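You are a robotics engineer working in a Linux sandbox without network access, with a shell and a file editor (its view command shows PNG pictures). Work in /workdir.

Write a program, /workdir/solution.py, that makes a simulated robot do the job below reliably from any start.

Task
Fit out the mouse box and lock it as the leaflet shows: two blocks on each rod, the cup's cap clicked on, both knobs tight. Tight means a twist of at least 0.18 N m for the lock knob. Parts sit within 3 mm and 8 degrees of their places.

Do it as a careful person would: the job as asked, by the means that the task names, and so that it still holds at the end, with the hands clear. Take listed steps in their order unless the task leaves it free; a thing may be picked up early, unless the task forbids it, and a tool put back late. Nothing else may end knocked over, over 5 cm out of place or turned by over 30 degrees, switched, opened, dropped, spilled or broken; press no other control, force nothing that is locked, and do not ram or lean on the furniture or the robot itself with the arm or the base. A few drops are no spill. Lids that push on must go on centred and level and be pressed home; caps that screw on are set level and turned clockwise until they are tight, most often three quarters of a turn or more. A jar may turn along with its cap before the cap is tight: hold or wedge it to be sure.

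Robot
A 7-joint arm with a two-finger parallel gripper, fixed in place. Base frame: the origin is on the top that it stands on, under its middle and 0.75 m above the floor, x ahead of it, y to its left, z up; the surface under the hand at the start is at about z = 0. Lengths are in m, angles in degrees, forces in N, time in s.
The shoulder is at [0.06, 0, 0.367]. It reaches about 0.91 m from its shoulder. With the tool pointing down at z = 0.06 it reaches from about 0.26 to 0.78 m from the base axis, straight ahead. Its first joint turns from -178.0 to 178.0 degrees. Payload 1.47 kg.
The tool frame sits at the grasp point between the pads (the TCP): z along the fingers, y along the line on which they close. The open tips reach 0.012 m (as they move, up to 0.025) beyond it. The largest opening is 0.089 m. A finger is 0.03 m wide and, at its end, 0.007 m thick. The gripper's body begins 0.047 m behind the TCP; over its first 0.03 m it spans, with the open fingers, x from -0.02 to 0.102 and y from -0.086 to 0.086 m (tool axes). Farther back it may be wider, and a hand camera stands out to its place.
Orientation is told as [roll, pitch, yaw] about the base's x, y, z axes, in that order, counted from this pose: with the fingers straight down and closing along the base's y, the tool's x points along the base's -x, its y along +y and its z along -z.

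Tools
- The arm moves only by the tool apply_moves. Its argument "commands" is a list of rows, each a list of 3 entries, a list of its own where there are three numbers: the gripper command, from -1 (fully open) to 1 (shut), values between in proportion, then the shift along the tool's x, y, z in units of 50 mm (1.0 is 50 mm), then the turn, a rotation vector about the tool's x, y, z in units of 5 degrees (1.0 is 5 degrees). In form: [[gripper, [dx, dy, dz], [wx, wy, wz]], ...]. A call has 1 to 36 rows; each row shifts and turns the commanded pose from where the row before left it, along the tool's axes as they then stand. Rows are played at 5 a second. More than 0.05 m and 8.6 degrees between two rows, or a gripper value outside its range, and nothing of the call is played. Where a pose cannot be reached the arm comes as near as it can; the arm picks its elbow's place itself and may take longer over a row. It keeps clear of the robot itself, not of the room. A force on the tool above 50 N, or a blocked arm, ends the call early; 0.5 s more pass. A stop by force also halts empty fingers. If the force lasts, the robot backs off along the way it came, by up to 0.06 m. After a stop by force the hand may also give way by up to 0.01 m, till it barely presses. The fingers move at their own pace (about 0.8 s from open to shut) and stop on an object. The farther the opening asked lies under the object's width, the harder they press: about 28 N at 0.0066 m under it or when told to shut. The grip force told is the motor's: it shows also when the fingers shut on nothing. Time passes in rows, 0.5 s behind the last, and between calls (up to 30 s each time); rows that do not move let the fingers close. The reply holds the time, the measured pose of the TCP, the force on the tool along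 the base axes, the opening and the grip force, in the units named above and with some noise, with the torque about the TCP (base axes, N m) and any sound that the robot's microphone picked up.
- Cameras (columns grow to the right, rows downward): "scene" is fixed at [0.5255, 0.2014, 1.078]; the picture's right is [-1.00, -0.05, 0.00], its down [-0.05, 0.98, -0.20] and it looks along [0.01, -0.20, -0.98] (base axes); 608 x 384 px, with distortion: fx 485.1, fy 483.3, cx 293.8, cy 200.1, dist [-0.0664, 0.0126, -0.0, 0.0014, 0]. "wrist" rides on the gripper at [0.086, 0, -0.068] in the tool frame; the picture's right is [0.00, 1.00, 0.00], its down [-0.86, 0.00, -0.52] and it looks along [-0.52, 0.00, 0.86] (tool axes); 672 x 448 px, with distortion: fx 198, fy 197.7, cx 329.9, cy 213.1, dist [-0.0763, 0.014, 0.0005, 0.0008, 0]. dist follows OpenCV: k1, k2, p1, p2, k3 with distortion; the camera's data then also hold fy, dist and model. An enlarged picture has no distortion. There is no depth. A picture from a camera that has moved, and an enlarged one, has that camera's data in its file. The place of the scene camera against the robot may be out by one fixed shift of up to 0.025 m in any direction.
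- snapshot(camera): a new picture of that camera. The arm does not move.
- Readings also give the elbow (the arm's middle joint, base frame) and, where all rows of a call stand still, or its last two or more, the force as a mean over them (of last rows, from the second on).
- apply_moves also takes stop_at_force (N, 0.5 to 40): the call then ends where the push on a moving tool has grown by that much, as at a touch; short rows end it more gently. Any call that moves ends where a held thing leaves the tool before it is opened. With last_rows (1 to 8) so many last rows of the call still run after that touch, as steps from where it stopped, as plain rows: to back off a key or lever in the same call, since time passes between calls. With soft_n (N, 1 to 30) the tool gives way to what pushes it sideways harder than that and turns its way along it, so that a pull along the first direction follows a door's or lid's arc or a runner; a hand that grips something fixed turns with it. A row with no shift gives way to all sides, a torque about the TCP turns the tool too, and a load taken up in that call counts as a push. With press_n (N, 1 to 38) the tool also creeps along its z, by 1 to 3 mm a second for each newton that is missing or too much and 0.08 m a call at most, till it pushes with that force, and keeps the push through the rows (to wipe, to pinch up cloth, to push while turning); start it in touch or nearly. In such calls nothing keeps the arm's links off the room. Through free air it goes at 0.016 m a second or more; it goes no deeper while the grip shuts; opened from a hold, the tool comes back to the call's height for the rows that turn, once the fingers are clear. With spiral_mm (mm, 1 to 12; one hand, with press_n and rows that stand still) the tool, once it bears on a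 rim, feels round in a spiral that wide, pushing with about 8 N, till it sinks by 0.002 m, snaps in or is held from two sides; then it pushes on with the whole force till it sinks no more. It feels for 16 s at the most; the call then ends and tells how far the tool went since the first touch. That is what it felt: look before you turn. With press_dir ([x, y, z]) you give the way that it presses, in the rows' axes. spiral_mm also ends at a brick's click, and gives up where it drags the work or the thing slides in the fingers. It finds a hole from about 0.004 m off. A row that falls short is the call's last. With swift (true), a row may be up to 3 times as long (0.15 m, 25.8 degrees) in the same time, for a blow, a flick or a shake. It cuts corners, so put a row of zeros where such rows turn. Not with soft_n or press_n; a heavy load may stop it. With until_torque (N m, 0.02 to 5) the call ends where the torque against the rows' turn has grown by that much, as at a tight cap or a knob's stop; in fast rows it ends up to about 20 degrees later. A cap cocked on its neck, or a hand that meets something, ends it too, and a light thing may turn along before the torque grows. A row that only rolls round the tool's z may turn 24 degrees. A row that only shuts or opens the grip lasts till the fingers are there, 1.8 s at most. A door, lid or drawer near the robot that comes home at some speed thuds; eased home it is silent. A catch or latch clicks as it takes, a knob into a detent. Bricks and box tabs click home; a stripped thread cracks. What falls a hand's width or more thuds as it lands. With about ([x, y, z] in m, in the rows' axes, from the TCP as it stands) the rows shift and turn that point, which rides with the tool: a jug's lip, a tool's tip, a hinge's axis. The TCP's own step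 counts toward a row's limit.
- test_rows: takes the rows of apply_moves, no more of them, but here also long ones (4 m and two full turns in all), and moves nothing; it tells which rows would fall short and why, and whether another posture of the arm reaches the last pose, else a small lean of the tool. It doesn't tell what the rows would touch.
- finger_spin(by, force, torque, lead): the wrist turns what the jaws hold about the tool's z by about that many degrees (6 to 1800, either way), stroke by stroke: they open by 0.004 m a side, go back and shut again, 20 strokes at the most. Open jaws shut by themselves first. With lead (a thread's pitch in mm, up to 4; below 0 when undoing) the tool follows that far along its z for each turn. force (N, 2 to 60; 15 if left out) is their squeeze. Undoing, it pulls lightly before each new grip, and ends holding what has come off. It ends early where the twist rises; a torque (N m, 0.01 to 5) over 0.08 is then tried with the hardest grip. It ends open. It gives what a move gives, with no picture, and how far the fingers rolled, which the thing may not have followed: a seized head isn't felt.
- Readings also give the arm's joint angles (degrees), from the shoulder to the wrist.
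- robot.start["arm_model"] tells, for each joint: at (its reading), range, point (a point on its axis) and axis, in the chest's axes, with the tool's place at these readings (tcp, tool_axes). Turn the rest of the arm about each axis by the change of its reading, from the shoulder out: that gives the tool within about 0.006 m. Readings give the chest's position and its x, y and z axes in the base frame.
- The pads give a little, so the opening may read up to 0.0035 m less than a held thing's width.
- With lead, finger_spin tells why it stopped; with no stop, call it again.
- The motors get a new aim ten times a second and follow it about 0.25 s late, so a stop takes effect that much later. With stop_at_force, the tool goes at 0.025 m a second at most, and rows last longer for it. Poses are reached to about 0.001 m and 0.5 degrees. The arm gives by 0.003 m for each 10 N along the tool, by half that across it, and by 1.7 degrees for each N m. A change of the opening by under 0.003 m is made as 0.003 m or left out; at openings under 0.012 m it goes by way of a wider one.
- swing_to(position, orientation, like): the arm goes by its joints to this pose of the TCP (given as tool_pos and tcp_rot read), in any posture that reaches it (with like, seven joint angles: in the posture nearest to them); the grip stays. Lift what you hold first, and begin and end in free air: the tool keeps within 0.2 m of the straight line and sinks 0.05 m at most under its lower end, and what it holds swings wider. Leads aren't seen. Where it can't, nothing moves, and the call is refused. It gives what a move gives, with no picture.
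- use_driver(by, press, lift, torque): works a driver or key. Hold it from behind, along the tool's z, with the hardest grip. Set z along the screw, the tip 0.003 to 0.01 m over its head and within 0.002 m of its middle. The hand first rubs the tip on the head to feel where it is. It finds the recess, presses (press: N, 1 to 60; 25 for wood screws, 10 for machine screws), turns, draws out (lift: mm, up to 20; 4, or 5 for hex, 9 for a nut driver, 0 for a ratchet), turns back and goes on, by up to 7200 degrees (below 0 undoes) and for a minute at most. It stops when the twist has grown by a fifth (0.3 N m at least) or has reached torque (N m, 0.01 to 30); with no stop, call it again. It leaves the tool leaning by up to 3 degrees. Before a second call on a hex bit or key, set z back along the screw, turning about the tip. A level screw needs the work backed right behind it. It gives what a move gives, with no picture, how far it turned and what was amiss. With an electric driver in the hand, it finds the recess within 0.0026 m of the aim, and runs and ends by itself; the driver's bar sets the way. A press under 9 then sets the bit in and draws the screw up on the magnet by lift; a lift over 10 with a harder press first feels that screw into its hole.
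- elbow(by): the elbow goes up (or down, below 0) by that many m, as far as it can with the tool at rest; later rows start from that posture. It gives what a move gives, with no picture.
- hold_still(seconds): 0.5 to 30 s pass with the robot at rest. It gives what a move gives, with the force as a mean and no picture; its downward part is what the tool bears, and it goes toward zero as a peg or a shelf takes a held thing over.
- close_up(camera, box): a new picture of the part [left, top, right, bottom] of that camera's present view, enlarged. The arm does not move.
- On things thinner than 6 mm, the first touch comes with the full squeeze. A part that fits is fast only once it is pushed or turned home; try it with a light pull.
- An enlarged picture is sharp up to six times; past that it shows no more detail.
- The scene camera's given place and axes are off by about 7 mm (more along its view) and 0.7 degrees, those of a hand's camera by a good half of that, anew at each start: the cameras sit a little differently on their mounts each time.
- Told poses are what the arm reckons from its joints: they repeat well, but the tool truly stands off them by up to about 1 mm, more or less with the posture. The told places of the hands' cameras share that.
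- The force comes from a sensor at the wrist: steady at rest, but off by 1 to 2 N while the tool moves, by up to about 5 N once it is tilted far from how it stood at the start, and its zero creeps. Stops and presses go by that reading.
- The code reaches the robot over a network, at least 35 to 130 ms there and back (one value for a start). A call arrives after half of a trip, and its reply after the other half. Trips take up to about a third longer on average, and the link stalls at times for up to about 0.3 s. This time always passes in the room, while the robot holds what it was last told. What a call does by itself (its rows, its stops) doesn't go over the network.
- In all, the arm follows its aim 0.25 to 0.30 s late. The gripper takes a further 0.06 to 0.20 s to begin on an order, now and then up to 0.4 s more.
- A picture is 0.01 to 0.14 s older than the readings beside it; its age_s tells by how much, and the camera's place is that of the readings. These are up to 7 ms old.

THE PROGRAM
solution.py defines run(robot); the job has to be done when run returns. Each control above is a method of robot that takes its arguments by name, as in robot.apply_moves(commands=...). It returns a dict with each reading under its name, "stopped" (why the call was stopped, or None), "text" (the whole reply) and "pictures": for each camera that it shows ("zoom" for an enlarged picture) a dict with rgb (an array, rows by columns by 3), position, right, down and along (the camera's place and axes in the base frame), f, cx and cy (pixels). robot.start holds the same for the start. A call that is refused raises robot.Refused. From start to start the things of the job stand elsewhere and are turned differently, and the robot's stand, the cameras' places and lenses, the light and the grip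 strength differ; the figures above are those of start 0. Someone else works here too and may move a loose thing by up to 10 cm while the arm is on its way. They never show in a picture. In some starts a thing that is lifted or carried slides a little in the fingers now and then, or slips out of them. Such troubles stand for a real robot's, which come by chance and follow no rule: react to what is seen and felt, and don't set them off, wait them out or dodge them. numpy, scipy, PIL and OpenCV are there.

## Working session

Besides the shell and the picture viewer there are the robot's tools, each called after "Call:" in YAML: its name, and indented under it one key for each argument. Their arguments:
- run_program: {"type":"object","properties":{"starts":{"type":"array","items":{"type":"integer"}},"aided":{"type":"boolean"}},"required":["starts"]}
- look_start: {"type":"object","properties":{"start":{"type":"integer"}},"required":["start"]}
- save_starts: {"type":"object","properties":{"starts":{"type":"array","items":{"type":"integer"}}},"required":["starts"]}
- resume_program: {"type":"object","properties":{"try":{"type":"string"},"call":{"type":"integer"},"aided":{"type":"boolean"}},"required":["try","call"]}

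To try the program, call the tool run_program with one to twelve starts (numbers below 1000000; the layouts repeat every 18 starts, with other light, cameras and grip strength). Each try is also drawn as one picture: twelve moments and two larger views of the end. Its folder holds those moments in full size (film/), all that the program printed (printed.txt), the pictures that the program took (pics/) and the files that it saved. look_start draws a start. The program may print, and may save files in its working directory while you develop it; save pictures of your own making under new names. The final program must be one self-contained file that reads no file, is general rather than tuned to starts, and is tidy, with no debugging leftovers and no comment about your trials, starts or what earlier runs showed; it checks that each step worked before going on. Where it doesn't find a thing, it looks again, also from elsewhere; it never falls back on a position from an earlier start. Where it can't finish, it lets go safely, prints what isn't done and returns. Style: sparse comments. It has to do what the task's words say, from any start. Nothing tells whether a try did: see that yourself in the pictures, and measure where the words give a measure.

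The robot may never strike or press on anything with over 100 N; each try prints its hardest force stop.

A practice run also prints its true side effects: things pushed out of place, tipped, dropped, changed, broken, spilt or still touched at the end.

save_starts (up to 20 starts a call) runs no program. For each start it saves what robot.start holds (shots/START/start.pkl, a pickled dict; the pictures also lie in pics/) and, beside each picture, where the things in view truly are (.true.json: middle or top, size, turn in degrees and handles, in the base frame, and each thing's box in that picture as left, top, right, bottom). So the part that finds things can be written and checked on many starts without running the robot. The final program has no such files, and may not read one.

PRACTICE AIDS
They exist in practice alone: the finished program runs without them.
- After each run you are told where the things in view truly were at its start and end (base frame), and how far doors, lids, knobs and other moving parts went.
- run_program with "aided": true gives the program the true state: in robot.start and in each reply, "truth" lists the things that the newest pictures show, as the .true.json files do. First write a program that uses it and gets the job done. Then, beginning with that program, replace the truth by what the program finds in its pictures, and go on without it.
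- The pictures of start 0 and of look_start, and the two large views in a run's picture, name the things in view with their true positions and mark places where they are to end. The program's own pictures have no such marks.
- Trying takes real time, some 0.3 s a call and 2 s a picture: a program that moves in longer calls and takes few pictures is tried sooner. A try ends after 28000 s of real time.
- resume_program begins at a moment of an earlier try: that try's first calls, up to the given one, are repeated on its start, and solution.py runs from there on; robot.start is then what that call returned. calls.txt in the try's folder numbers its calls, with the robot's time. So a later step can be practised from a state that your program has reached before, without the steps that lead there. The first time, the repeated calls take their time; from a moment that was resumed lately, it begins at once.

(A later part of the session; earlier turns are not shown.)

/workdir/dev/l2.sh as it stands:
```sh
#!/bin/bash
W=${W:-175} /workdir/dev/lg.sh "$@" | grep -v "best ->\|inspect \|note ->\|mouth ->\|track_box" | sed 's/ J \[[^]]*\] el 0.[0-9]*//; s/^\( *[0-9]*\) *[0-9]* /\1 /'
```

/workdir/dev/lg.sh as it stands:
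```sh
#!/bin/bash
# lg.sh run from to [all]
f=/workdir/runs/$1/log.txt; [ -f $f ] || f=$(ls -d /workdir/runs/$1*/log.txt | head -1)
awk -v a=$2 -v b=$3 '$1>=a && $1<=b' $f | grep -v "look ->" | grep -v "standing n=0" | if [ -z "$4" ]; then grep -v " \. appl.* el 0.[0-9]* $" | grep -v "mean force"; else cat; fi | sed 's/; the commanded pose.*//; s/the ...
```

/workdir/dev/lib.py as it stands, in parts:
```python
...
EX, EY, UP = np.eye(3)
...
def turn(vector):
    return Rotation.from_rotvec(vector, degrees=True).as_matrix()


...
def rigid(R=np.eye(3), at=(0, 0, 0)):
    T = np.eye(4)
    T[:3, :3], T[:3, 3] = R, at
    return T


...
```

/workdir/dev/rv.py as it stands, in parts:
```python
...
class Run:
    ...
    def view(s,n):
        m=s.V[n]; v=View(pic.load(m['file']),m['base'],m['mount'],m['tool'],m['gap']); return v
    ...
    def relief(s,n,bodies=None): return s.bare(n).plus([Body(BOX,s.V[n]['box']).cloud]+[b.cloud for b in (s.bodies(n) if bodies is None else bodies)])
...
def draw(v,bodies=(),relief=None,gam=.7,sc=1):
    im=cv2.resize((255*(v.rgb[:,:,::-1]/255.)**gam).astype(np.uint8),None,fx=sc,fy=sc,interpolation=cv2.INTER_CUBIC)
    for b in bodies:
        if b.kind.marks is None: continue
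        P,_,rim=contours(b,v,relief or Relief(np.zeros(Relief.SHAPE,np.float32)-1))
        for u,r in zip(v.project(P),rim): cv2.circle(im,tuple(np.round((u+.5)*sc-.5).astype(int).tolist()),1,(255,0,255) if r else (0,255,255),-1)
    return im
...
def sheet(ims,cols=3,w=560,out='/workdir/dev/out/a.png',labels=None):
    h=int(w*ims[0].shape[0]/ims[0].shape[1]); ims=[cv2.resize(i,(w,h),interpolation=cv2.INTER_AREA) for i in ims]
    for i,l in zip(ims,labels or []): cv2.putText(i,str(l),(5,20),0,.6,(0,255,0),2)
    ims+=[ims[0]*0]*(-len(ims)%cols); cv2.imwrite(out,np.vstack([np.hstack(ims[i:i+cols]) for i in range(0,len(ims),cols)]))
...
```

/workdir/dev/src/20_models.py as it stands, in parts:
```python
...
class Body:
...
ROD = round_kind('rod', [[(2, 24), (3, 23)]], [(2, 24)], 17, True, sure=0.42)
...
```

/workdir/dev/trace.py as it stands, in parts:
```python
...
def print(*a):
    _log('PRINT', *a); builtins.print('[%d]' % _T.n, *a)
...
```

```bash
cd /workdir; cat dev/rv.py | head -60; cat dev/jb.py; W=200 dev/l2.sh 023_start42 88 170 | grep -v "^ *[0-9]* *\. " | head -50
```

```text
import sys; sys.path.insert(0,'/workdir/dev')
from lib import *; import pic,pickle,glob,time
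np.set_printoptions(precision=2,suppress=True,linewidth=170)
KINDS={k.name:k for k in (BAFFLE,ROD,BLOCK,CUP,CAP,KNOB,LID,STUD,ROD_HOLDER,BAFFLE_HOLDER)}
NAMES={'baffle':BAFFLE,'bait rod':ROD,'bait block':BLOCK,'lure cup':CUP,'vented cap':CAP,'lock knob':KNOB,'box lid':LID}
class Run:
    def __init__(s,d):
        s.d=d if d.startswith('/') else '/workdir/runs/'+d; s.V={v['n']:v for v in pickle.load(open(s.d+'/views.pkl','rb'))}
        fs=[f for f in sorted(glob.glob(s.d+'/pics/*_zoom.png'),key=lambda f:int(f.split('/')[-1].split('_')[0]))]; fs=fs[1:1+len(s.V)]
        for v,f in zip(s.V.values(),fs): v['file']=f
        s._bare=None
    def view(s,n):
        m=s.V[n]; v=View(pic.load(m['file']),m['base'],m['mount'],m['tool'],m['gap']); return v
    def bodies(s,n): return [Body(KINDS[k],p.copy()) for k,p,h in s.V[n]['parts'] if not h]
    def held(s,n):
        m=s.V[n]; return next((Body(KINDS[k],m['tool']@m['in_hand']) for k,p,h in m['parts'] if h),None)
    def bare(s,n):
        if s._bare is None: s._bare=Relief.bare(list(s.V.values())[-1]['base'])
        return s._bare
    def relief(s,n,bodies=None): return s.bare(n).plus([Body(BOX,s.V[n]['box']).cloud]+[b.cloud for b in (s.bodies(n) if bodies is None else bodies)])
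    def truth(s,n,kind=None):
        m=s.V[n]; return [(NAMES[t['name']],apply(m['base'],t['centre'])-(.01*UP if t['name']=='box lid' else 0),t) for t in m['truth'] or [] if t['name'] in NAMES and kind in (None,NAMES[t['name']])]
    def by(s,name): return [n for n,v in s.V.items() if name in v['caller'][-2:]]
def draw(v,bodies=(),relief=None,gam=.7,sc=1):
    im=cv2.resize((255*(v.rgb[:,:,::-1]/255.)**gam).astype(np.uint8),None,fx=sc,fy=sc,interpolation=cv2.INTER_CUBIC)
    for b in bodies:
        if b.kind.marks is None: continue
        P,_,rim=contours(b,v,relief or Relief(np.zeros(Relief.SHAPE,np.float32)-1))
        for u,r in zip(v.project(P),rim): cv2.circle(im,tuple(np.round((u+.5)*sc-.5).astype(int).tolist()),1,(255,0,255) if r else (0,255,255),-1)
    return im
def hits(v,b,rel,sc=2,w=300,h=900,gam=.7):
    im=draw(v,sc=sc,gam=gam); P,_,rim=contours(b,v,rel); Q,N,c=trace(b,v,rel,MM); ok=abs((N*(Q-v.eye)).sum(1))<max(.4*MM,1/v.scale(b.at))
    for pts,col in ((P,(0,0,255)),(Q[ok],(0,255,0))):
        for u in v.project(pts): cv2.circle(im,tuple(np.round((u+.5)*sc-.5).astype(int).tolist()),2,col,-1)
    u=(v.project(b.hull).max(0)+v.project(b.hull).min(0))/2*sc; im=np.pad(im,((900,900),(900,900),(0,0)))
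    return im[int(u[1])+900-h//2:int(u[1])+900+h//2,int(u[0])+900-w//2:int(u[0])+900+w//2]
def sheet(ims,cols=3,w=560,out='/workdir/dev/out/a.png',labels=None):
    h=int(w*ims[0].shape[0]/ims[0].shape[1]); ims=[cv2.resize(i,(w,h),interpolation=cv2.INTER_AREA) for i in ims]
    for i,l in zip(ims,labels or []): cv2.putText(i,str(l),(5,20),0,.6,(0,255,0),2)
    ims+=[ims[0]*0]*(-len(ims)%cols); cv2.imwrite(out,np.vstack([np.hstack(ims[i:i+cols]) for i in range(0,len(ims),cols)]))
if __name__=='__main__':
    r=Run(sys.argv[1]); ns=[int(a) for a in sys.argv[2:] if a.isdigit()]
    sheet([draw(r.view(n),(r.bodies(n)+[b for b in [r.held(n)] if b])*('plain' not in sys.argv)) for n in ns],min(3,len(ns)),labels=ns)
import sys; sys.path.insert(0,'/workdir/dev')
from rv import *
class R: pass
def job_at(run,n):
    r=Run(run); s=int(run.split('start')[1])%18; rb=R(); rb.start=pickle.load(open('/workdir/shots/%d/start.pkl'%s,'rb')); j=Job(rb)
    n=max(k for k in r.V if k<=n); m=r.V[n]; j.arm.base=m['base']; j.box.pose=m['box']; j.bare=Relief.bare(m['base'])
    b=r.bodies(n); j.parts=[x for x in b if x.kind not in (STUD,ROD_HOLDER,BAFFLE_HOLDER)]; j.fixtures=[x for x in b if x not in j.parts]
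    return r,j
 90   look_in_hand -> True 0.82 hand [-0.1 -0.4 31.3] axis [  0.3   0.1 -57.3] baffle [-62.3 150.9  29.3] tilt 0.3 err [ 0.5  0.8 -0.2] tilt 1
 91  deliver baffle
 91   INJECT baffle 0.73
 92  PRINT the baffle slipped out
 92  hunt ('baffle', array([-64.8,  11. , 167.6]))
104  hunt -> baffle [-60.6  35.   38.2] tilt 78.6 err [ 1.3 -0.1  0.8] tilt 77
104  fetch baffle [-60.6  35.   38.2] tilt 78.6 err [ 1.3 -0.1  0.8] tilt 77
104   drag baffle [-60.6  35.   38.2] tilt 78.6 err [ 1.3 -0.1  0.8] tilt 77
104   drag -> [-60.6  35.   38.2]
104  PRINT the baffle could not be gripped where it lay
104  hunt ('baffle', array([-60.6,  35. ,  38.2]))
116  hunt -> baffle [-60.5  35.1  38.1] tilt 78.1 err [ 1.4 -0.   0.7] tilt 77
116  fetch baffle [-60.5  35.1  38.1] tilt 78.1 err [ 1.4 -0.   0.7] tilt 77
116   drag baffle [-60.5  35.1  38.1] tilt 78.1 err [ 1.4 -0.   0.7] tilt 77
124   drag -> [-49.3  39.2  38.1]
124  PRINT the baffle could not be gripped where it lay
124  hunt ('baffle', array([-49.3,  39.2,  38.1]))
136  hunt -> baffle [-60.7  35.6  36.6] tilt 81.1 err [1.2 0.4 1.2] tilt 82
136  fetch baffle [-60.7  35.6  36.6] tilt 81.1 err [1.2 0.4 1.2] tilt 82
136   drag baffle [-60.7  35.6  36.6] tilt 81.1 err [1.2 0.4 1.2] tilt 82
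144   drag -> [-48.7  35.6  36.6]
144  PRINT the baffle could not be gripped where it lay
144  hunt ('baffle', array([-48.7,  35.6,  36.6]))
156  hunt -> baffle [-61.1  35.8  36. ] tilt 84.9 err [ 0.8 -0.4  1.5] tilt 84
156  fetch baffle [-61.1  35.8  36. ] tilt 84.9 err [ 0.8 -0.4  1.5] tilt 84
156   drag baffle [-61.1  35.8  36. ] tilt 84.9 err [ 0.8 -0.4  1.5] tilt 84
156   drag -> [-61.1  35.8  36. ]
156  PRINT the baffle could not be gripped where it lay
156  hunt ('baffle', array([-61.1,  35.8,  36. ]))
168  hunt -> baffle [-61.3  36.1  32.9] tilt 90.0 err [ 0.6 -0.1 -1.5] tilt 84
168  fetch baffle [-61.3  36.1  32.9] tilt 90.0 err [ 0.6 -0.1 -1.5] tilt 84
168   drag baffle [-61.3  36.1  32.9] tilt 90.0 err [ 0.6 -0.1 -1.5] tilt 84
168   drag -> [-61.3  36.1  32.9]
168  PRINT the baffle could not be gripped where it lay
168  hunt ('baffle', array([-61.3,  36.1,  32.9]))
```

```bash
cd /workdir; W=200 dev/l2.sh 023_start44 66 130 | head -40; echo; W=200 dev/l2.sh 023_start45 248 335 | head -50
```

```text
 67   look_in_hand -> True 0.75 hand [-0.8 -0.4 30. ] axis [ -0.3  -0.4 -57.3] baffle [ 60.9 150.7  29.2] tilt 0.4 err [ 0.1  0.9 -0.3] tilt 0
 68  deliver baffle
 68   INJECT baffle 0.73
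 69  PRINT the baffle slipped out
 69  hunt ('baffle', array([ 65.2,  11.4, 165.6]))
 81  hunt -> baffle [62.1 32.2 46.2] tilt 89.7 err [0.6 0.5 1.7] tilt 90
 81  fetch baffle [62.1 32.2 46.2] tilt 89.7 err [0.6 0.5 1.7] tilt 90
 81   drag baffle [62.1 32.2 46.2] tilt 89.7 err [0.6 0.5 1.7] tilt 90
 87    . apply 13 {'stop_at_force': 3} [62.6 32.  74.6] F [0.3, 0.0, -0.1] gap 0.0 ["stopped in row 10: F
 89   drag -> [52.9 39.9 46.2]
 89  PRINT the baffle could not be gripped where it lay
 89  hunt ('baffle', array([52.9, 39.9, 46.2]))
101  hunt -> baffle [62.2 32.4 45. ] tilt 89.0 err [0.6 0.6 1.5] tilt 89
101  fetch baffle [62.2 32.4 45. ] tilt 89.0 err [0.6 0.6 1.5] tilt 89
101   drag baffle [62.2 32.4 45. ] tilt 89.0 err [0.6 0.6 1.5] tilt 89
107    . apply 12 {'stop_at_force': 3} [61.6 32.5 72.8] F [0.1, 0.3, -0.3] gap 0.0 ["stopped in row 9: F
109   drag -> [50.9 36.5 45. ]
109  PRINT the baffle could not be gripped where it lay
109  hunt ('baffle', array([50.9, 36.5, 45. ]))
121  hunt -> baffle [62.1 32.5 44.3] tilt 89.1 err [0.5 0.8 1.8] tilt 89
121  fetch baffle [62.1 32.5 44.3] tilt 89.1 err [0.5 0.8 1.8] tilt 89
121   drag baffle [62.1 32.5 44.3] tilt 89.1 err [0.5 0.8 1.8] tilt 89
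127    . apply 12 {'stop_at_force': 3} [61.9 32.4 72.2] F [0.2, 0.4, 0.2] gap 0.0 ["stopped in row 9: F
129   drag -> [50.8 36.6 44.3]
129  PRINT the baffle could not be gripped where it lay
129  hunt ('baffle', array([50.8, 36.6, 44.3]))

248   look_in_hand -> True 0.50 hand [ 0.1  1.2 30.5] axis [  0.1   0.1 -57.3] rod [-241.1  -74.8   28.9] tilt 0.3 err [-1.1 -0.5 -0.3] tilt 0
249  deliver rod
249   INJECT rod 0.64
250  PRINT the rod slipped out
250  hunt ('rod', array([-96.2, -43.7, 151.4]))
271  hunt -> rod [-91.3 -18.9  33.9] tilt 90.0 err [-0.  -0.4 -0.4] tilt 90
271  fetch rod [-91.3 -18.9  33.9] tilt 90.0 err [-0.  -0.4 -0.4] tilt 90
271   drag rod [-91.3 -18.9  33.9] tilt 90.0 err [-0.  -0.4 -0.4] tilt 90
277    . apply 12 {'stop_at_force': 3} [-85.6 -28.7  64.1] F [0.7, 0.4, 1.2] gap 0.0 ["stopped in row 7: F
279   drag -> [-85.3 -29.3  33.9]
279  PRINT the rod could not be gripped where it lay
279  hunt ('rod', array([-85.3, -29.3,  33.9]))
288    . elbow 0 {'by': 0.04732224572534549} [-117.6  -69.1  145.4] F [0.3, 0.1, -0.1] gap 88.7 
292  hunt -> rod [-90.  -19.8  33.9] tilt 90.0 err [-0.1  0.1 -0.4] tilt 90
292  fetch rod [-90.  -19.8  33.9] tilt 90.0 err [-0.1  0.1 -0.4] tilt 90
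292   drag rod [-90.  -19.8  33.9] tilt 90.0 err [-0.1  0.1 -0.4] tilt 90
298    . apply 12 {'stop_at_force': 3} [-82.9 -13.3  61.4] F [0.4, -0.5, 0.5] gap 0.0 ["stopped in row 9: F
300   drag -> [-80.8 -27.5  33.9]
300  PRINT the rod could not be gripped where it lay
300  hunt ('rod', array([-80.8, -27.5,  33.9]))
321  hunt -> rod [-89.1 -20.7  33.9] tilt 90.0 err [ 0.1 -0.  -0.4] tilt 90
321  fetch rod [-89.1 -20.7  33.9] tilt 90.0 err [ 0.1 -0.  -0.4] tilt 90
321   drag rod [-89.1 -20.7  33.9] tilt 90.0 err [ 0.1 -0.  -0.4] tilt 90
327    . apply 12 {'stop_at_force': 3} [-81.7 -15.   61.5] F [0.3, 0.0, -0.3] gap 0.0 ["stopped in row 8: F
329   drag -> [-79.9 -28.4  33.9]
329  PRINT the rod could not be gripped where it lay
329  hunt ('rod', array([-79.9, -28.4,  33.9]))
335    . elbow 0 {'by': 0.03534105599801618} [-93.5  -5.1 158.9] F [0.5, 0.3, -0.1] gap 88.7 
```

```bash
cd /workdir; export OMP_NUM_THREADS=1 OPENBLAS_NUM_THREADS=1; W=230 dev/l2.sh 023_start42 116 124 all | tail -9;  W=230 dev/l2.sh 023_start44 81 89 all | tail -9; W=230 dev/l2.sh 023_start45 271 279 all | tail -9; python - <<'E'
import sys; sys.path.insert(0,'dev')
from rv import *
ims=[];lab=[]
for run,ns in (('023_start42',(95,168)),('023_start44',(72,81)),('023_start45',(262,271))):
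    r=Run(run)
    for n in ns:
        n=max(k for k in r.V if k<=n); ims.append(draw(r.view(n))); lab.append(run[-2:]+' %d'%n)
sheet(ims,2,620,labels=lab)
E
```

```text
119    . apply 3  [-61.2  35.2  78.1] F [-0.1, 0.1, 0.0] gap 0.0 
120    . apply 1  [-60.2  34.3  79.6] F [0.1, 0.3, 0.0] gap 0.0 
121    . apply 1  [-60.9  35.6  78.3] F [0.1, 0.0, 0.1] gap 0.0 
122    . apply 12 {'stop_at_force': 3} [-60.6  35.2  64. ] F [-0.2, 0.3, -0.1] gap 0.0 ["stopped in row 9: F
123    . apply 5 {'press_n': 4, 'stop_at_force': 12} [-49.4  40.5  62. ] F [-1.2, 1.3, 1.9] gap 0.0 
124    . apply 4  [-49.9  39.5 131.4] F [0.0, 0.1, 0.0] gap 0.0 
124   drag -> [-49.3  39.2  38.1]
124  PRINT the baffle could not be gripped where it lay
124  hunt ('baffle', array([-49.3,  39.2,  38.1]))
 84    . apply 3  [62.3 31.5 89. ] F [0.1, 0.4, 0.5] gap 0.0 
 85    . apply 1  [62.2 33.1 88.9] F [0.0, 0.1, -0.1] gap 0.0 
 86    . apply 1  [62.5 32.  88.9] F [0.2, 0.2, -0.1] gap 0.0 
 87    . apply 13 {'stop_at_force': 3} [62.6 32.  74.6] F [0.3, 0.0, -0.1] gap 0.0 ["stopped in row 10: F
 88    . apply 5 {'press_n': 4, 'stop_at_force': 12} [53.  40.3 69.6] F [0.1, -0.4, 1.0] gap 0.0 
 89    . apply 4  [ 52.3  39.8 139.6] F [0.3, 0.6, -0.2] gap 0.0 
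 89   drag -> [52.9 39.9 46.2]
 89  PRINT the baffle could not be gripped where it lay
 89  hunt ('baffle', array([52.9, 39.9, 46.2]))
274    . apply 3  [-86.4 -29.4  74.1] F [0.7, 1.0, 0.2] gap 0.0 
275    . apply 1  [-86.2 -28.6  75.4] F [0.7, 0.8, 0.2] gap 0.0 
276    . apply 1  [-86.3 -28.5  74.2] F [0.8, 0.7, 0.2] gap 0.0 
277    . apply 12 {'stop_at_force': 3} [-85.6 -28.7  64.1] F [0.7, 0.4, 1.2] gap 0.0 ["stopped in row 7: F
278    . apply 4 {'press_n': 4, 'stop_at_force': 12} [-79.5 -37.1  61. ] F [-3.2, -1.6, 2.7] gap 0.0 
279    . apply 4  [-78.1 -37.6 130.4] F [1.0, 0.4, 0.0] gap 0.0 
279   drag -> [-85.3 -29.3  33.9]
279  PRINT the rod could not be gripped where it lay
279  hunt ('rod', array([-85.3, -29.3,  33.9]))
```

View /workdir/dev/out/a.png

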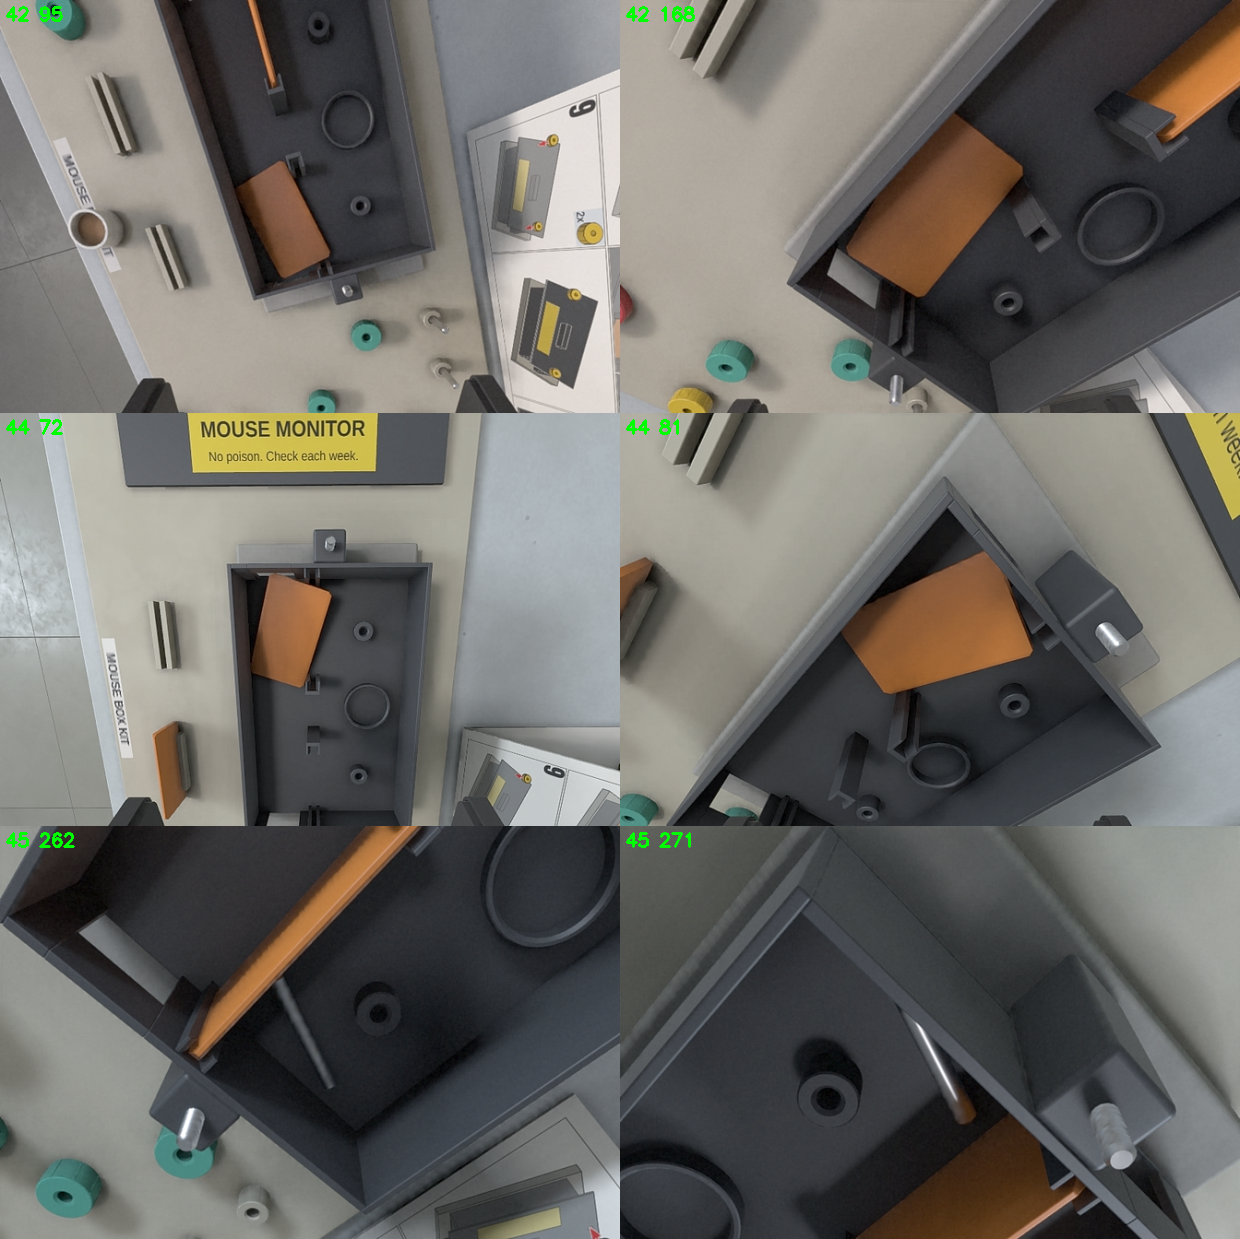

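```bash
cd /workdir; python - <<'E'
import glob,re
tot=0
for f in sorted(glob.glob('runs/0[012]*/log.txt')):
    L=open(f).read().split('\n'); car=sum(' deliver ' in l for l in L); tot+=car
    for i,l in enumerate(L):
        if 'slipped out' in l and not any('INJECT' in x for x in L[max(0,i-3):i]):
            prev=[x for x in L[max(0,i-12):i]]
            last=[x for x in prev if ' . ' in x][-1]
            ctx=[x.split()[2] for x in L[max(0,i-40):i] if len(x.split())>2 and x.split()[2] in('fetch','deliver','set_down','put_down')][-1]
            nxt=[x for x in L[i:i+400] if 'hunt ->' in x][:1]
            print(f[5:16],l.split()[0],l.split()[4],ctx,re.sub(r' J \[.*?\] el \S+','',last[10:])[:120].strip(),'=>',nxt[0].split('hunt ->')[1][:45] if nxt else '')
print(tot)
E
```

```text
013_start6/ 102 baffle deliver . apply 27  [ 38.2 105.7 143.1] F [-0.3, 0.4, 0.2] gap 0.0 ['stopped in row 9: the held thing left the tool; the comman =>  baffle [ 35.  111.4   7.1] tilt 88.6 err [ 0
013_start6/ 163 baffle deliver . apply 26  [-88.8 147.8  75.3] F [0.4, -0.2, 0.1] gap 0.0 ['stopped in row 9: the held thing left the tool; the comman =>  baffle [-109.9  124.2    6.7] tilt 88.1 err 
013_start6/ 242 baffle set_down . apply 3 {'press_n': 10, 'spiral_mm': 4} [-61.8 137.3  60.4] F [0.4, 0.5, 0.3] gap 40.3 ['mean force: [-0.01, 1.04, 7 =>  baffle [-58.5 154.3  18.9] tilt 89.8 err [ 1
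015_start22 264 cap fetch . apply 4  [-260.2  139.    44.7] F [0.0, 0.2, -0.4] gap 33.3 =>  cap [-260.5  139.4   10. ] tilt 0.0 err [ 0.
015_start26 151 block deliver . apply 17  [ 58.3 -29.8 128.7] F [0.5, -0.5, -0.1] gap 0.0 ['stopped in row 17: the held thing left the tool; the comm =>  block [ 42.2 -23.4  46.1] tilt 89.8 err [-0.
016_start18 224 block deliver . apply 13  [-174.7  -13.6  113.4] F [0.2, -0.7, 0.7] gap 0.0 ['stopped in row 7: the held thing left the tool; the com =>  block [-199.4   -7.7   12.9] tilt 0.0 err [-
016_start23 291 lid fetch . apply 4  [245.4  -8.5  55.1] F [0.6, -1.2, 3.2] gap 0.0 ['stopped in row 4: the held thing left the tool; the command =>  lid [253.9  -4.5   7. ] tilt 0.0 err [-1.2  
016_start26 72 baffle set_down . apply 30 {'stop_at_force': 7} [ 74.    8.1 138. ] F [1.3, 1.1, 1.6] gap 0.0 ["stopped in row 4: the force on the too =>  baffle [60.3 12.2 77.1] tilt 45.0 err [-0.5 
017_start19 505 knob deliver . apply 15  [-260.8   20.    85.6] F [0.3, 0.7, -0.1] gap 0.0 ['stopped in row 6: the held thing left the tool; the com =>  knob [-304.2   31.9   14.9] tilt 0.7 err [0.
017_start27 182 rod fetch . apply 4  [117.1  67.5 118.4] F [0.7, 0.3, 1.0] gap 0.0 ['stopped in row 4: the held thing left the tool; the commande =>  rod [ 55.5 142.2   7.9] tilt 84.7 err [ 57.4
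018_start19 190 baffle deliver . apply 14  [-18.  112.9 108. ] F [-0.3, 0.6, -0.2] gap 0.0 ['stopped in row 5: the held thing left the tool; the comma =>  baffle [-55.9 116.3   7.1] tilt 90.0 err [-0
018_start19 678 cup deliver . apply 23  [-209.3   33.2   80.8] F [-0.5, 0.3, 0.1] gap 0.0 ['stopped in row 11: the held thing left the tool; the co =>  cup [-197.7   -5.5   19.3] tilt 0.9 err [-0.
019_start33 302 lid fetch . apply 4  [246.7  35.8  54.6] F [-0.3, 0.2, -0.3] gap 0.0 ['stopped in row 4: the held thing left the tool; the comman =>  lid [257.7  32.8   6.9] tilt 0.1 err [ 0.8 -
019_start33 461 knob deliver . apply 17  [-311.4  -18.2   73.5] F [-0.4, 0.3, 0.5] gap 0.0 ['stopped in row 4: the held thing left the tool; the com =>  knob [-336.7   -9.6   13.5] tilt 0.0 err [ 0
019_start35 163 block deliver . apply 20  [ -4.2 156.3  65.8] F [0.0, 0.1, 0.2] gap 0.0 ['stopped in row 4: the held thing left the tool; the command =>  block [-26.5 188.5  13.1] tilt 0.0 err [-0.3
019_start35 345 knob deliver . apply 29  [-249.6  -54.7   81.9] F [-0.4, -1.0, -0.1] gap 0.0 ['stopped in row 6: the held thing left the tool; the c =>  knob [-285.6  -41.1   13.7] tilt 0.0 err [ 0
019_start39 93 baffle deliver . apply 9  [ 57.6 141.4  94. ] F [0.4, -0.4, -0.1] gap 0.0 ['stopped in row 9: the held thing left the tool; the comma =>  baffle [ 40.6 152.8  20.2] tilt 90.0 err [-0
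019_start39 118 baffle deliver . apply 13  [-16.8 111.1 110.5] F [-0.3, 0.0, -0.2] gap 0.0 ['stopped in row 5: the held thing left the tool; the comma =>  baffle [-59.1 115.1   7.1] tilt 90.0 err [-0
019_start39 165 baffle deliver . apply 10  [ 66.8  90.2 133.6] F [-0.2, -0.2, -0.1] gap 0.0 ['stopped in row 5: the held thing left the tool; the comm =>  baffle [ 61.1 100.4   7.1] tilt 90.0 err [-0
019_start39 341 rod deliver . apply 12  [-125.9  -53.8  140.2] F [-0.4, -0.3, -0.6] gap 0.0 ['stopped in row 8: the held thing left the tool; the c =>  rod [-111.1  -33.6   31.2] tilt 90.0 err [43
023_start46 276 block deliver . apply 15  [-175.1   13.   108.3] F [0.0, -0.5, -0.1] gap 0.0 ['stopped in row 7: the held thing left the tool; the co =>  block [-199.    24.3   13. ] tilt 0.0 err [ 
023_start47 435 rod deliver . apply 22  [-162.1  -80.7   89.7] F [0.7, -0.2, 0.4] gap 0.0 ['stopped in row 6: the held thing left the tool; the com =>  rod [-207.4 -133.7    8. ] tilt 90.0 err [-1
023_start47 468 rod deliver . apply 36  [-53.6 120.3 111.5] F [3.0, -1.6, 0.0] gap 0.0 ['stopped in row 12: the held thing left the tool; the comma =>  rod [-104.3  105.9    8. ] tilt 90.0 err [-2
752
```

```bash
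cd /workdir; W=170 dev/lg.sh 023_start42 288 500 | grep -v "^ *[0-9]* *[0-9]* *\. \|best ->\|note ->\|hunt ->\|fetch" | sed 's/^\( *[0-9]*\) *[0-9]* /\1 /' | head -70
```

```text
288   look_in_hand -> True 0.42 hand [ 0.3  0.1 29.1] axis [ -0.5   0.1 -57.3] rod [-185.6  -74.9   28.9] tilt 0.0 err [ 0.3 -0.1  0.5] tilt 0
289  deliver rod
289   INJECT rod 0.09
290  PRINT the rod slipped out
290  hunt ('rod', array([-145. ,  -76.1,  106.3]))
293   inspect ('rod', array([-145. ,  -76.1,   15. ]), 0.06)
302   inspect -> 0.16 rod [-98.2 -72.7  27.9] tilt 52.8 err [ 81.8   3.2 -14.5] tilt 0
305   inspect ('rod', array([-77.1,  63.9,  41. ]), 0.045)
314   inspect -> 0.55 rod [-68.6  63.8  33.8] tilt 90.0 truth none
314   inspect ('rod', array([-68.6,  63.8,  33.8]), 0.025)
323   inspect -> 0.61 rod [-84.1  63.8  33.8] tilt 90.0 truth none
326   inspect ('rod', array([-17.5, -45.2,  41. ]), 0.045)
335   inspect -> 0.11 rod [  5.  -54.   33.3] tilt 49.4 truth none
335   inspect ('rod', array([-55.1,  -0.3,  40.8]), 0.085)
344   inspect -> 0.45 rod [-63.3  63.5  33.8] tilt 90.0 err [116.6 139.3  -8.6] tilt 0
344   inspect ('rod', array([-63.3,  63.5,  33.8]), 0.025)
353   inspect -> 0.64 rod [-61.7  63.4  33.8] tilt 90.0 truth none
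353   drag rod [-61.7  63.4  33.8] tilt 90.0 truth none
353   drag -> [-61.7  63.4  33.8]
353  PRINT the rod could not be gripped where it lay
353  hunt ('rod', array([-61.7,  63.4,  33.8]))
356   inspect ('rod', array([-61.7,  63.4,  41. ]), 0.06)
365   inspect -> 0.43 rod [-74.6  63.3  33.7] tilt 90.0 truth none
365   inspect ('rod', array([-74.6,  63.3,  33.7]), 0.025)
374   inspect -> 0.38 rod [-72.2  61.6  38.6] tilt 79.1 truth none
377   inspect ('rod', array([-100.2,   21.3,   41. ]), 0.045)
386   inspect -> 0.55 rod [-68.2  63.3  34.8] tilt 78.3 err [111.8 139.1  -7.6] tilt 0
386   inspect ('rod', array([-68.2,  63.3,  34.8]), 0.025)
395   inspect -> 0.60 rod [-61.5  63.4  33.8] tilt 90.0 truth none
395   drag rod [-68.2  63.3  34.8] tilt 78.3 truth none
403   drag -> [-79.5  59.1  34.8]
403  PRINT the rod could not be gripped where it lay
403  hunt ('rod', array([-79.5,  59.1,  34.8]))
406   inspect ('rod', array([-67.1, -27.7,  62.4]), 0.045)
415   inspect -> 0.26 rod [-97.1  15.5  65.5] tilt 3.5 err [82.8 91.3 23.1] tilt 0
415   inspect ('rod', array([-79.5,  59.1,  41. ]), 0.06)
424   inspect -> 0.45 rod [-105.5   37.9   55.7] tilt 45.2 truth none
424   inspect ('rod', array([-105.5,   37.9,   55.7]), 0.025)
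433   inspect -> 0.50 rod [-76.   63.8  32.1] tilt 87.4 truth none
436   inspect ('rod', array([-58.5,  63.2,  41. ]), 0.045)
445   inspect -> 0.50 rod [-72.1  63.1  33.8] tilt 67.8 truth none
445   inspect ('rod', array([-72.1,  63.1,  33.8]), 0.025)
454   inspect -> 0.60 rod [-61.5  63.2  33.8] tilt 90.0 truth none
454   inspect ('rod', array([-55.1,  -0.3,  40.8]), 0.085)
463   inspect -> 0.58 rod [-66.7  63.4  33.7] tilt 90.0 err [113.3 139.2  -8.7] tilt 0
463   inspect ('rod', array([-66.7,  63.4,  33.7]), 0.025)
472   inspect -> 0.64 rod [-64.8  63.2  33.8] tilt 90.0 truth none
472   drag rod [-64.8  63.2  33.8] tilt 90.0 truth none
472   drag -> [-64.8  63.2  33.8]
472  PRINT the rod could not be gripped where it lay
472  hunt ('rod', array([-64.8,  63.2,  33.8]))
475   inspect ('rod', array([-105.,   41.,   41.]), 0.045)
484   inspect -> 0.62 rod [-106.9   41.8   38. ] tilt 90.0 truth none
484   drag rod [-106.9   41.8   38. ] tilt 90.0 truth none
492   drag -> [-70.1  11.   38. ]
492  PRINT the rod could not be gripped where it lay
492  hunt ('rod', array([-70.1,  11. ,  38. ]))
495   inspect ('rod', array([-64.7,  63.2,  41. ]), 0.045)
```

```bash
cd /workdir; W=190 dev/l2.sh 023_start47 372 740 | grep -v "hunt (" | head -100
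```

```text
372  deliver rod
372   INJECT rod 0.73
373  PRINT the rod slipped out
394  hunt -> rod [  0.1 -40.8  38.3] tilt 73.5 err [-2.2  0.5 -1.2] tilt 77
394  fetch rod [  0.1 -40.8  38.3] tilt 73.5 err [-2.2  0.5 -1.2] tilt 77
395   reachable -> cost 15.2 to [-150.  180.    8.] w 6 in hand [ 2.   0.  27.5] lean 4 open 18/18
402   look_in_hand -> True 0.35 hand [ 1.4 -0.7 26.9] axis [-53.8  -0.3 -19.6] rod [ -0.8 -41.6  39. ] tilt 73.3 err [-1.6 -0.4 -0.5] tilt 77
403  deliver rod
405   look_in_hand -> True 0.52 hand [-0.9 -0.9 27.4] axis [-53.6  -5.  -19.5] rod [-149.9  181.7   29. ] tilt 89.8 err [-0.3  1.4 -1.5] tilt 92
405   set_down [-154.4  187.4   34.1]
409    . apply 9 {'stop_at_force': 5} [-154.2  187.7   34.2] F [1.8, -0.7, 0.2] gap 5.9 ["stopped in row 8: F
409   set_down -> True off [0.2 0.3 0.1]
411  PRINT the rod was set down to be gripped anew
423  hunt -> rod [-152.2  176.6    8. ] tilt 90.0 err [-1.9 -1.5 -0.5] tilt 90
423  fetch rod [-240.  -74.   29.] tilt 0.0 err [-1.1  0.2 -0.5] tilt 0
424   reachable -> cost 0.1 to [ 64.8 -30.1  54.5] w 6 in hand [ 0.   0.  30.7] lean 0 open 18/18
426   refit -> 0.75 rod [-239.1  -74.4   28.9] tilt 0.1 err [-0.1 -0.1 -0.6] tilt 0
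427   reachable -> cost 0.1 to [ 64.8 -30.1  54.5] w 6 in hand [ 0.   0.  30.7] lean 0 open 18/18
433   look_in_hand -> True 0.42 hand [-1.1 -0.1 30.4] axis [ -0.1   0.1 -57.3] rod [-239.7  -74.9   29.6] tilt 0.2 err [-1.5  0.   0.1] tilt 0
434  deliver rod
435   . apply 22  [-162.1  -80.7   89.7] F [0.7, -0.2, 0.4] gap 0.0 ['stopped in row 6: the held thing left the tool
435  PRINT the rod slipped out
456  hunt -> rod [-207.4 -133.7    8. ] tilt 90.0 err [-1.7  0.7  4.4] tilt 90
456  fetch rod [-152.2  176.6    8. ] tilt 90.0 err [-1.9 -1.5 -0.5] tilt 90
457   reachable -> cost 11.5 to [ 64.8 -30.1  54.5] w 6 in hand [-4.   0.  37.6] lean 60 open 18/18
459   refit -> 0.71 rod [-151.1  176.5    8. ] tilt 89.9 err [-0.8 -1.6 -0.5] tilt 90
460   reachable -> cost 11.5 to [ 64.8 -30.1  54.5] w 6 in hand [-4.   0.  37.6] lean 60 open 18/18
466   look_in_hand -> True 0.65 hand [-4.8  0.3 37.9] axis [28.4 -0.3 49.8] rod [-151.5  177.1    7.8] tilt 89.9 err [-1.2 -1.  -0.8] tilt 90
467  deliver rod
468   . apply 36  [-53.6 120.3 111.5] F [3.0, -1.6, 0.0] gap 0.0 ['stopped in row 12: the held thing left the tool
468  PRINT the rod slipped out
480  hunt -> rod [-104.3  105.9    8. ] tilt 90.0 err [-2.  -1.4 -0.5] tilt 90
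480  fetch rod [-104.3  105.9    8. ] tilt 90.0 err [-2.  -1.4 -0.5] tilt 90
481   reachable -> cost 15.9 to [135. 180.   8.] w 6 in hand [-2.   0.  24.7] lean 10 open 18/18
488   look_in_hand -> True 0.03 hand [-2.  -0.1 25.3] axis [56.4  0.3  9.9] rod [-104.3  105.9    8. ] tilt 90.0 err [-0.6 -0.  -0.5] tilt 90
489  deliver rod
491   look_in_hand -> True 0.47 hand [-3.1 -0.7 24.3] axis [56.4  0.3  9.9] rod [134.  179.1  31. ] tilt 89.9 err [-2.  -2.3 -0.5] tilt 90
491   set_down [135.5 178.7  32.5]
495    . apply 9 {'stop_at_force': 5} [136.2 178.2  33. ] F [0.9, -0.5, 0.2] gap 5.9 ["stopped in row 7: F
495   set_down -> True off [ 0.7 -0.6  0.5]
497  PRINT the rod was set down to be gripped anew
506    . elbow 0 {'by': 0.0467620424136479} [ 73.1 235.1 101.5] F [3.0, -1.2, -0.2] gap 88.8 
519  hunt -> rod [135.3 181.3   8. ] tilt 90.0 err [-1.5 -0.8 -0.6] tilt 90
519  fetch rod [135.3 181.3   8. ] tilt 90.0 err [-1.5 -0.8 -0.6] tilt 90
520   reachable -> cost 13.7 to [-150.  180.    8.] w 48 in hand [ 4.  0. 21.] lean 0 open 60/60
527   look_in_hand -> True 1.00 hand [ 3.8  0.2 20.9] axis [ 0.4 57.3  0. ] rod [135.2 180.7   8.2] tilt 90.0 err [-1.6  0.  -0.3] tilt 90
528  deliver rod
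530   look_in_hand -> True 0.95 hand [ 3.8  0.1 21.2] axis [ 0.4 57.3 -0.1] rod [-150.5  179.4   30.1] tilt 89.9 err [-1.6 -0.1 -0.5] tilt 90
530   set_down [-153.8  180.7   29.1]
534    . apply 9 {'stop_at_force': 5} [-153.   181.    29.4] F [1.2, -0.6, -0.1] gap 48.1 ["stopped in row 7: F
534   set_down -> True off [0.8 0.3 0.3]
536  PRINT the rod was set down to be gripped anew
548  hunt -> rod [-150.  180.    8.] tilt 90.0 err [-2.5 -1.  -0.5] tilt 90
548  fetch rod [-150.  180.    8.] tilt 90.0 err [-2.5 -1.  -0.5] tilt 90
549   reachable -> cost 11.5 to [ 64.8 -30.1  54.5] w 6 in hand [-4.   0.  37.6] lean 60 open 18/18
556   look_in_hand -> True 0.75 hand [-4.4 -0.4 38.5] axis [28.7  0.2 49.6] rod [-149.7  180.     8. ] tilt 90.0 err [-0.1 -0.2 -0.5] tilt 90
557  deliver rod
559   look_in_hand -> True 0.88 hand [-4.7  0.6 38.1] axis [28.8 -1.  49.5] rod [ 64.4 -29.3  88.7] tilt 1.4 err [-0.   0.7 -0.8] tilt 179
559   set_down [ 46.3 -41.4  84.9]
563    . apply 13 {'stop_at_force': 5} [ 47.6 -40.9  85.4] F [0.9, -1.6, 1.2] gap 5.9 ["stopped in row 13: F
563   set_down -> True off [1.3 0.4 0.5]
565   confirm rod [ 67.2 -28.4  54.9] tilt 0.3 err [  2.7   1.6 -34.6] tilt 179
567    refit -> 0.60 rod [ 68.9 -27.2  53.4] tilt 0.1 err [ 2.3  2.1 -2.1] tilt 180
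567  fetch rod [-207.4 -133.7    8. ] tilt 90.0 err [-1.7  0.7  4.4] tilt 90
568   reachable -> cost 16.8 to [-150.  180.    8.] w 48 in hand [-14.   0.  22.] lean 0 open 60/60
570   . elbow 0 {'by': 0.07939371297844422} [-206.7 -121.1   80.9] F [0.7, -1.0, -0.8] gap 59.6 
571   refit -> 0.70 rod [-207.4 -132.4    8.1] tilt 89.2 err [-1.6  1.9  4.6] tilt 90
572   reachable -> cost 15.3 to [-135.  180.    8.] w 48 in hand [-12.   0.  22.] lean 1 open 60/60
579  PRINT the rod was not between the fingers
588    . elbow 0 {'by': 0.07507702715362286} [-134.5 -117.5  141.3] F [1.0, -1.2, 0.0] gap 88.8 
601  hunt -> rod [-215.1 -133.4    8. ] tilt 90.0 err [-1.6  0.3  4.5] tilt 90
601  fetch rod [-215.1 -133.4    8. ] tilt 90.0 err [-1.6  0.3  4.5] tilt 90
602   reachable -> cost 18.0 to [-135.  180.    8.] w 48 in hand [-14.   0.  22.] lean 0 open 60/60
610  PRINT the rod was not between the fingers
631  hunt -> rod [-94.2 -74.9  31. ] tilt 47.7 err [120.8  58.8  27.5] tilt 90
631  fetch rod [-94.2 -74.9  31. ] tilt 47.7 err [120.8  58.8  27.5] tilt 90
632   reachable -> cost 18.4 to [-63.4 -28.7  53.6] w 6 in hand [12.   0.  40.7] lean 48 open 18/18
640  PRINT the rod was not between the fingers
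646    . elbow 0 {'by': 0.05146998367397948} [-94.9 -55.5 154.7] F [0.6, -0.4, -0.1] gap 88.8 
680    . elbow 0 {'by': 0.04943841674391669} [ 20.2  27.  158.5] F [0.2, -0.9, -0.5] gap 88.8 
687    . elbow 0 {'by': 0.030111893316608684} [ 12.7  -4.8 158.3] F [1.0, -0.6, -0.8] gap 88.8 
703    . elbow 0 {'by': 0.03303141389755604} [ 62.1 -17.1 158.9] F [0.0, -1.1, -0.6] gap 88.8 
710    . elbow 0 {'by': 0.03303602008068163} [ 54.8 -48.4 158.8] F [1.0, -1.3, -0.8] gap 88.8 
717    . elbow 0 {'by': 0.03304576650528279} [ 48.4 -28.2 173.6] F [0.4, -0.4, -1.1] gap 88.8 
721  hunt -> rod [ 67.1 -32.8  55.7] tilt 9.6 err [ 0.5 -3.5  0.2] tilt 180
721  fetch rod [ 67.1 -32.8  55.7] tilt 9.6 err [ 0.5 -3.5  0.2] tilt 180
722   reachable -> cost 3.4 to [-63.4 -28.7  53.6] w 6 in hand [-16.    0.   22.3] lean 28 open 18/18
724   . elbow 0 {'by': 0.055737041218493544} [ 61.  -35.9 128.2] F [2.3, -1.2, -1.8] gap 17.8 
730   look_in_hand -> False 0.20 hand [-16.5  -1.9  21.4] axis [ 19.7   0.6 -53.8] rod [ 67.1 -32.8  55.7] tilt 9.6 err [ 1.9 -3.5  0.2] tilt 175
732  PRINT the rod was not between the fingers
```

```bash
cd /workdir; export OMP_NUM_THREADS=1 OPENBLAS_NUM_THREADS=1; cat dev/t_q.py; cat dev/t_q2.py; python - <<'E'
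import sys; sys.path.insert(0,'dev')
from rv import *
r=Run('023_start42'); ns=[n for n in r.V if 291<n<=302]+[n for n in r.V if 344<n<=353]
g=Body(ROD,rigid(turn(90*EY),(-.0617,.0634,.0338)))
ims=[]
for n in ns[1:]:
    v=r.view(n); ims.append(draw(v,[g] if n>340 else [],r.relief(n)))
sheet(ims,3,520,labels=ns[1:])
E
```

```text
# collects candidate leads of every inspection with several quality measures
import sys,re; sys.path.insert(0,'/workdir/dev')
from t_hunt import *
def tolmatch(body,views,relief,tol):
    h=c=0
    for view in views:
        P,N,n=trace(body,view,relief,MM); h+=(abs((N*(P-view.eye)).sum(1))<max(tol*MM,1/view.scale(body.at))).sum(); c+=n
    return h/max(c,40)
def own(body,views,relief,reaches):
    h=c=0
    for view in views:
        b=Body(body.kind,body.pose); n=len(contours(b,view,relief)[0]); h+=fit(b,[view],relief,.3,.02,reaches)*max(n,40); c+=n
    return h/max(c,40)
def one(c):
    d,name,p,rad,vs=c; r=Run(d); kind=KINDS[name]; n=vs[-1]
    known=r.bodies(n); tr=[(q,t) for k in vs for _,q,t in r.truth(k,kind) if all(np.linalg.norm(q-b.at)>.007 for b in known if b.kind is kind)]
    known=[b for b in known if b.kind is not ROD or b.tilt<10]
    for s in (1,-1):
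        if not any(b.kind is BAFFLE_HOLDER and b.at[0]*s>0 for b in known): known.append(Body(BAFFLE_HOLDER,rigid(at=(s*.062,.151,.012))))
    rel=r.relief(n,known)
    seats=[replace(s,pose=r.V[n]['box']@s.pose) for s in leaflet() if s.kind is kind]; seats=[s for s in seats if apart(s.at,p)<rad+.03 and not any(s.holds(b) for b in known)]
    p=np.r_[p[:2],min(rel.under(p,5),FLOOR)+.01]
    if not tr: return None
    views=[r.view(k) for k in vs]; f=Search(kind,views,rel,known,p,max(rad,.045)).anyhow(seats)
    q,t=min(tr,key=lambda x:apart(x[0],p)); tol={LID:.01,BAFFLE:.007}.get(kind,.004)
    def dt(b): return min(abs(b.tilt-t['tilt']),abs(180-b.tilt-t['tilt']) if kind.either_way_up else 99)
    out=[]
    for s,b in f[:6]:
        m=match(b,views,rel); pen=unsteadiness(b,rel)
        out.append(dict(s=s,good=np.linalg.norm(b.at-q)<tol and dt(b)<12,near=np.linalg.norm(b.at-q)<.012,m=m,pen=pen,at=b.at,tilt=b.tilt,err=b.at-q))
    return dict(d=d[-11:],n=n,name=name,inside=apart(q,p)<max(rad,.045),q=q,t=t['tilt'],leads=out)
if __name__=='__main__':
    cv2.setNumThreads(1)
    cs=[c for pre in sys.argv[1].split(',') for c in cases(pre) if len(sys.argv)<3 or c[1] in sys.argv[2:]]; print(len(cs))
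    with Pool(2) as P: res=[x for x in P.map(one,cs,1) if x]
    pickle.dump(res,open('/workdir/dev/out/q.pkl','wb'))
import pickle,numpy as np,sys
res=pickle.load(open('/workdir/dev/out/q.pkl','rb'))
for name in sorted({r['name'] for r in res}):
  for key in ('m',):
    G=[];B=[];W=0
    for r in res:
        if r['name']!=name: continue
        sc=lambda l:l['s']+(l[key]-l['m'])*np.clip((l['s']+l['pen']+.03)/max(l['m'],.01),0,1)
        g=max([sc(l) for l in r['leads'] if l['good']],default=-1); b=max([sc(l) for l in r['leads'] if not l['near']],default=-1); nb=max([sc(l) for l in r['leads'] if l['near'] and not l['good']],default=-1)
        if r['inside']: G.append(g); W+=nb>g and nb>.47
        B.append((b,r['d'],r['n'],[(l['at']*1e3).round().tolist() for l in r['leads'] if sc(l)==b][:1]))
    B.sort(reverse=True)
    print(name,key,'n',len(G),'good low',np.sort(G)[:12].round(2),'med %.2f'%np.median(G),'wrong near',W); print('    bad high',[round(float(b[0]),2) for b in B[:10]],[b[1:] for b in B[:3]])
```

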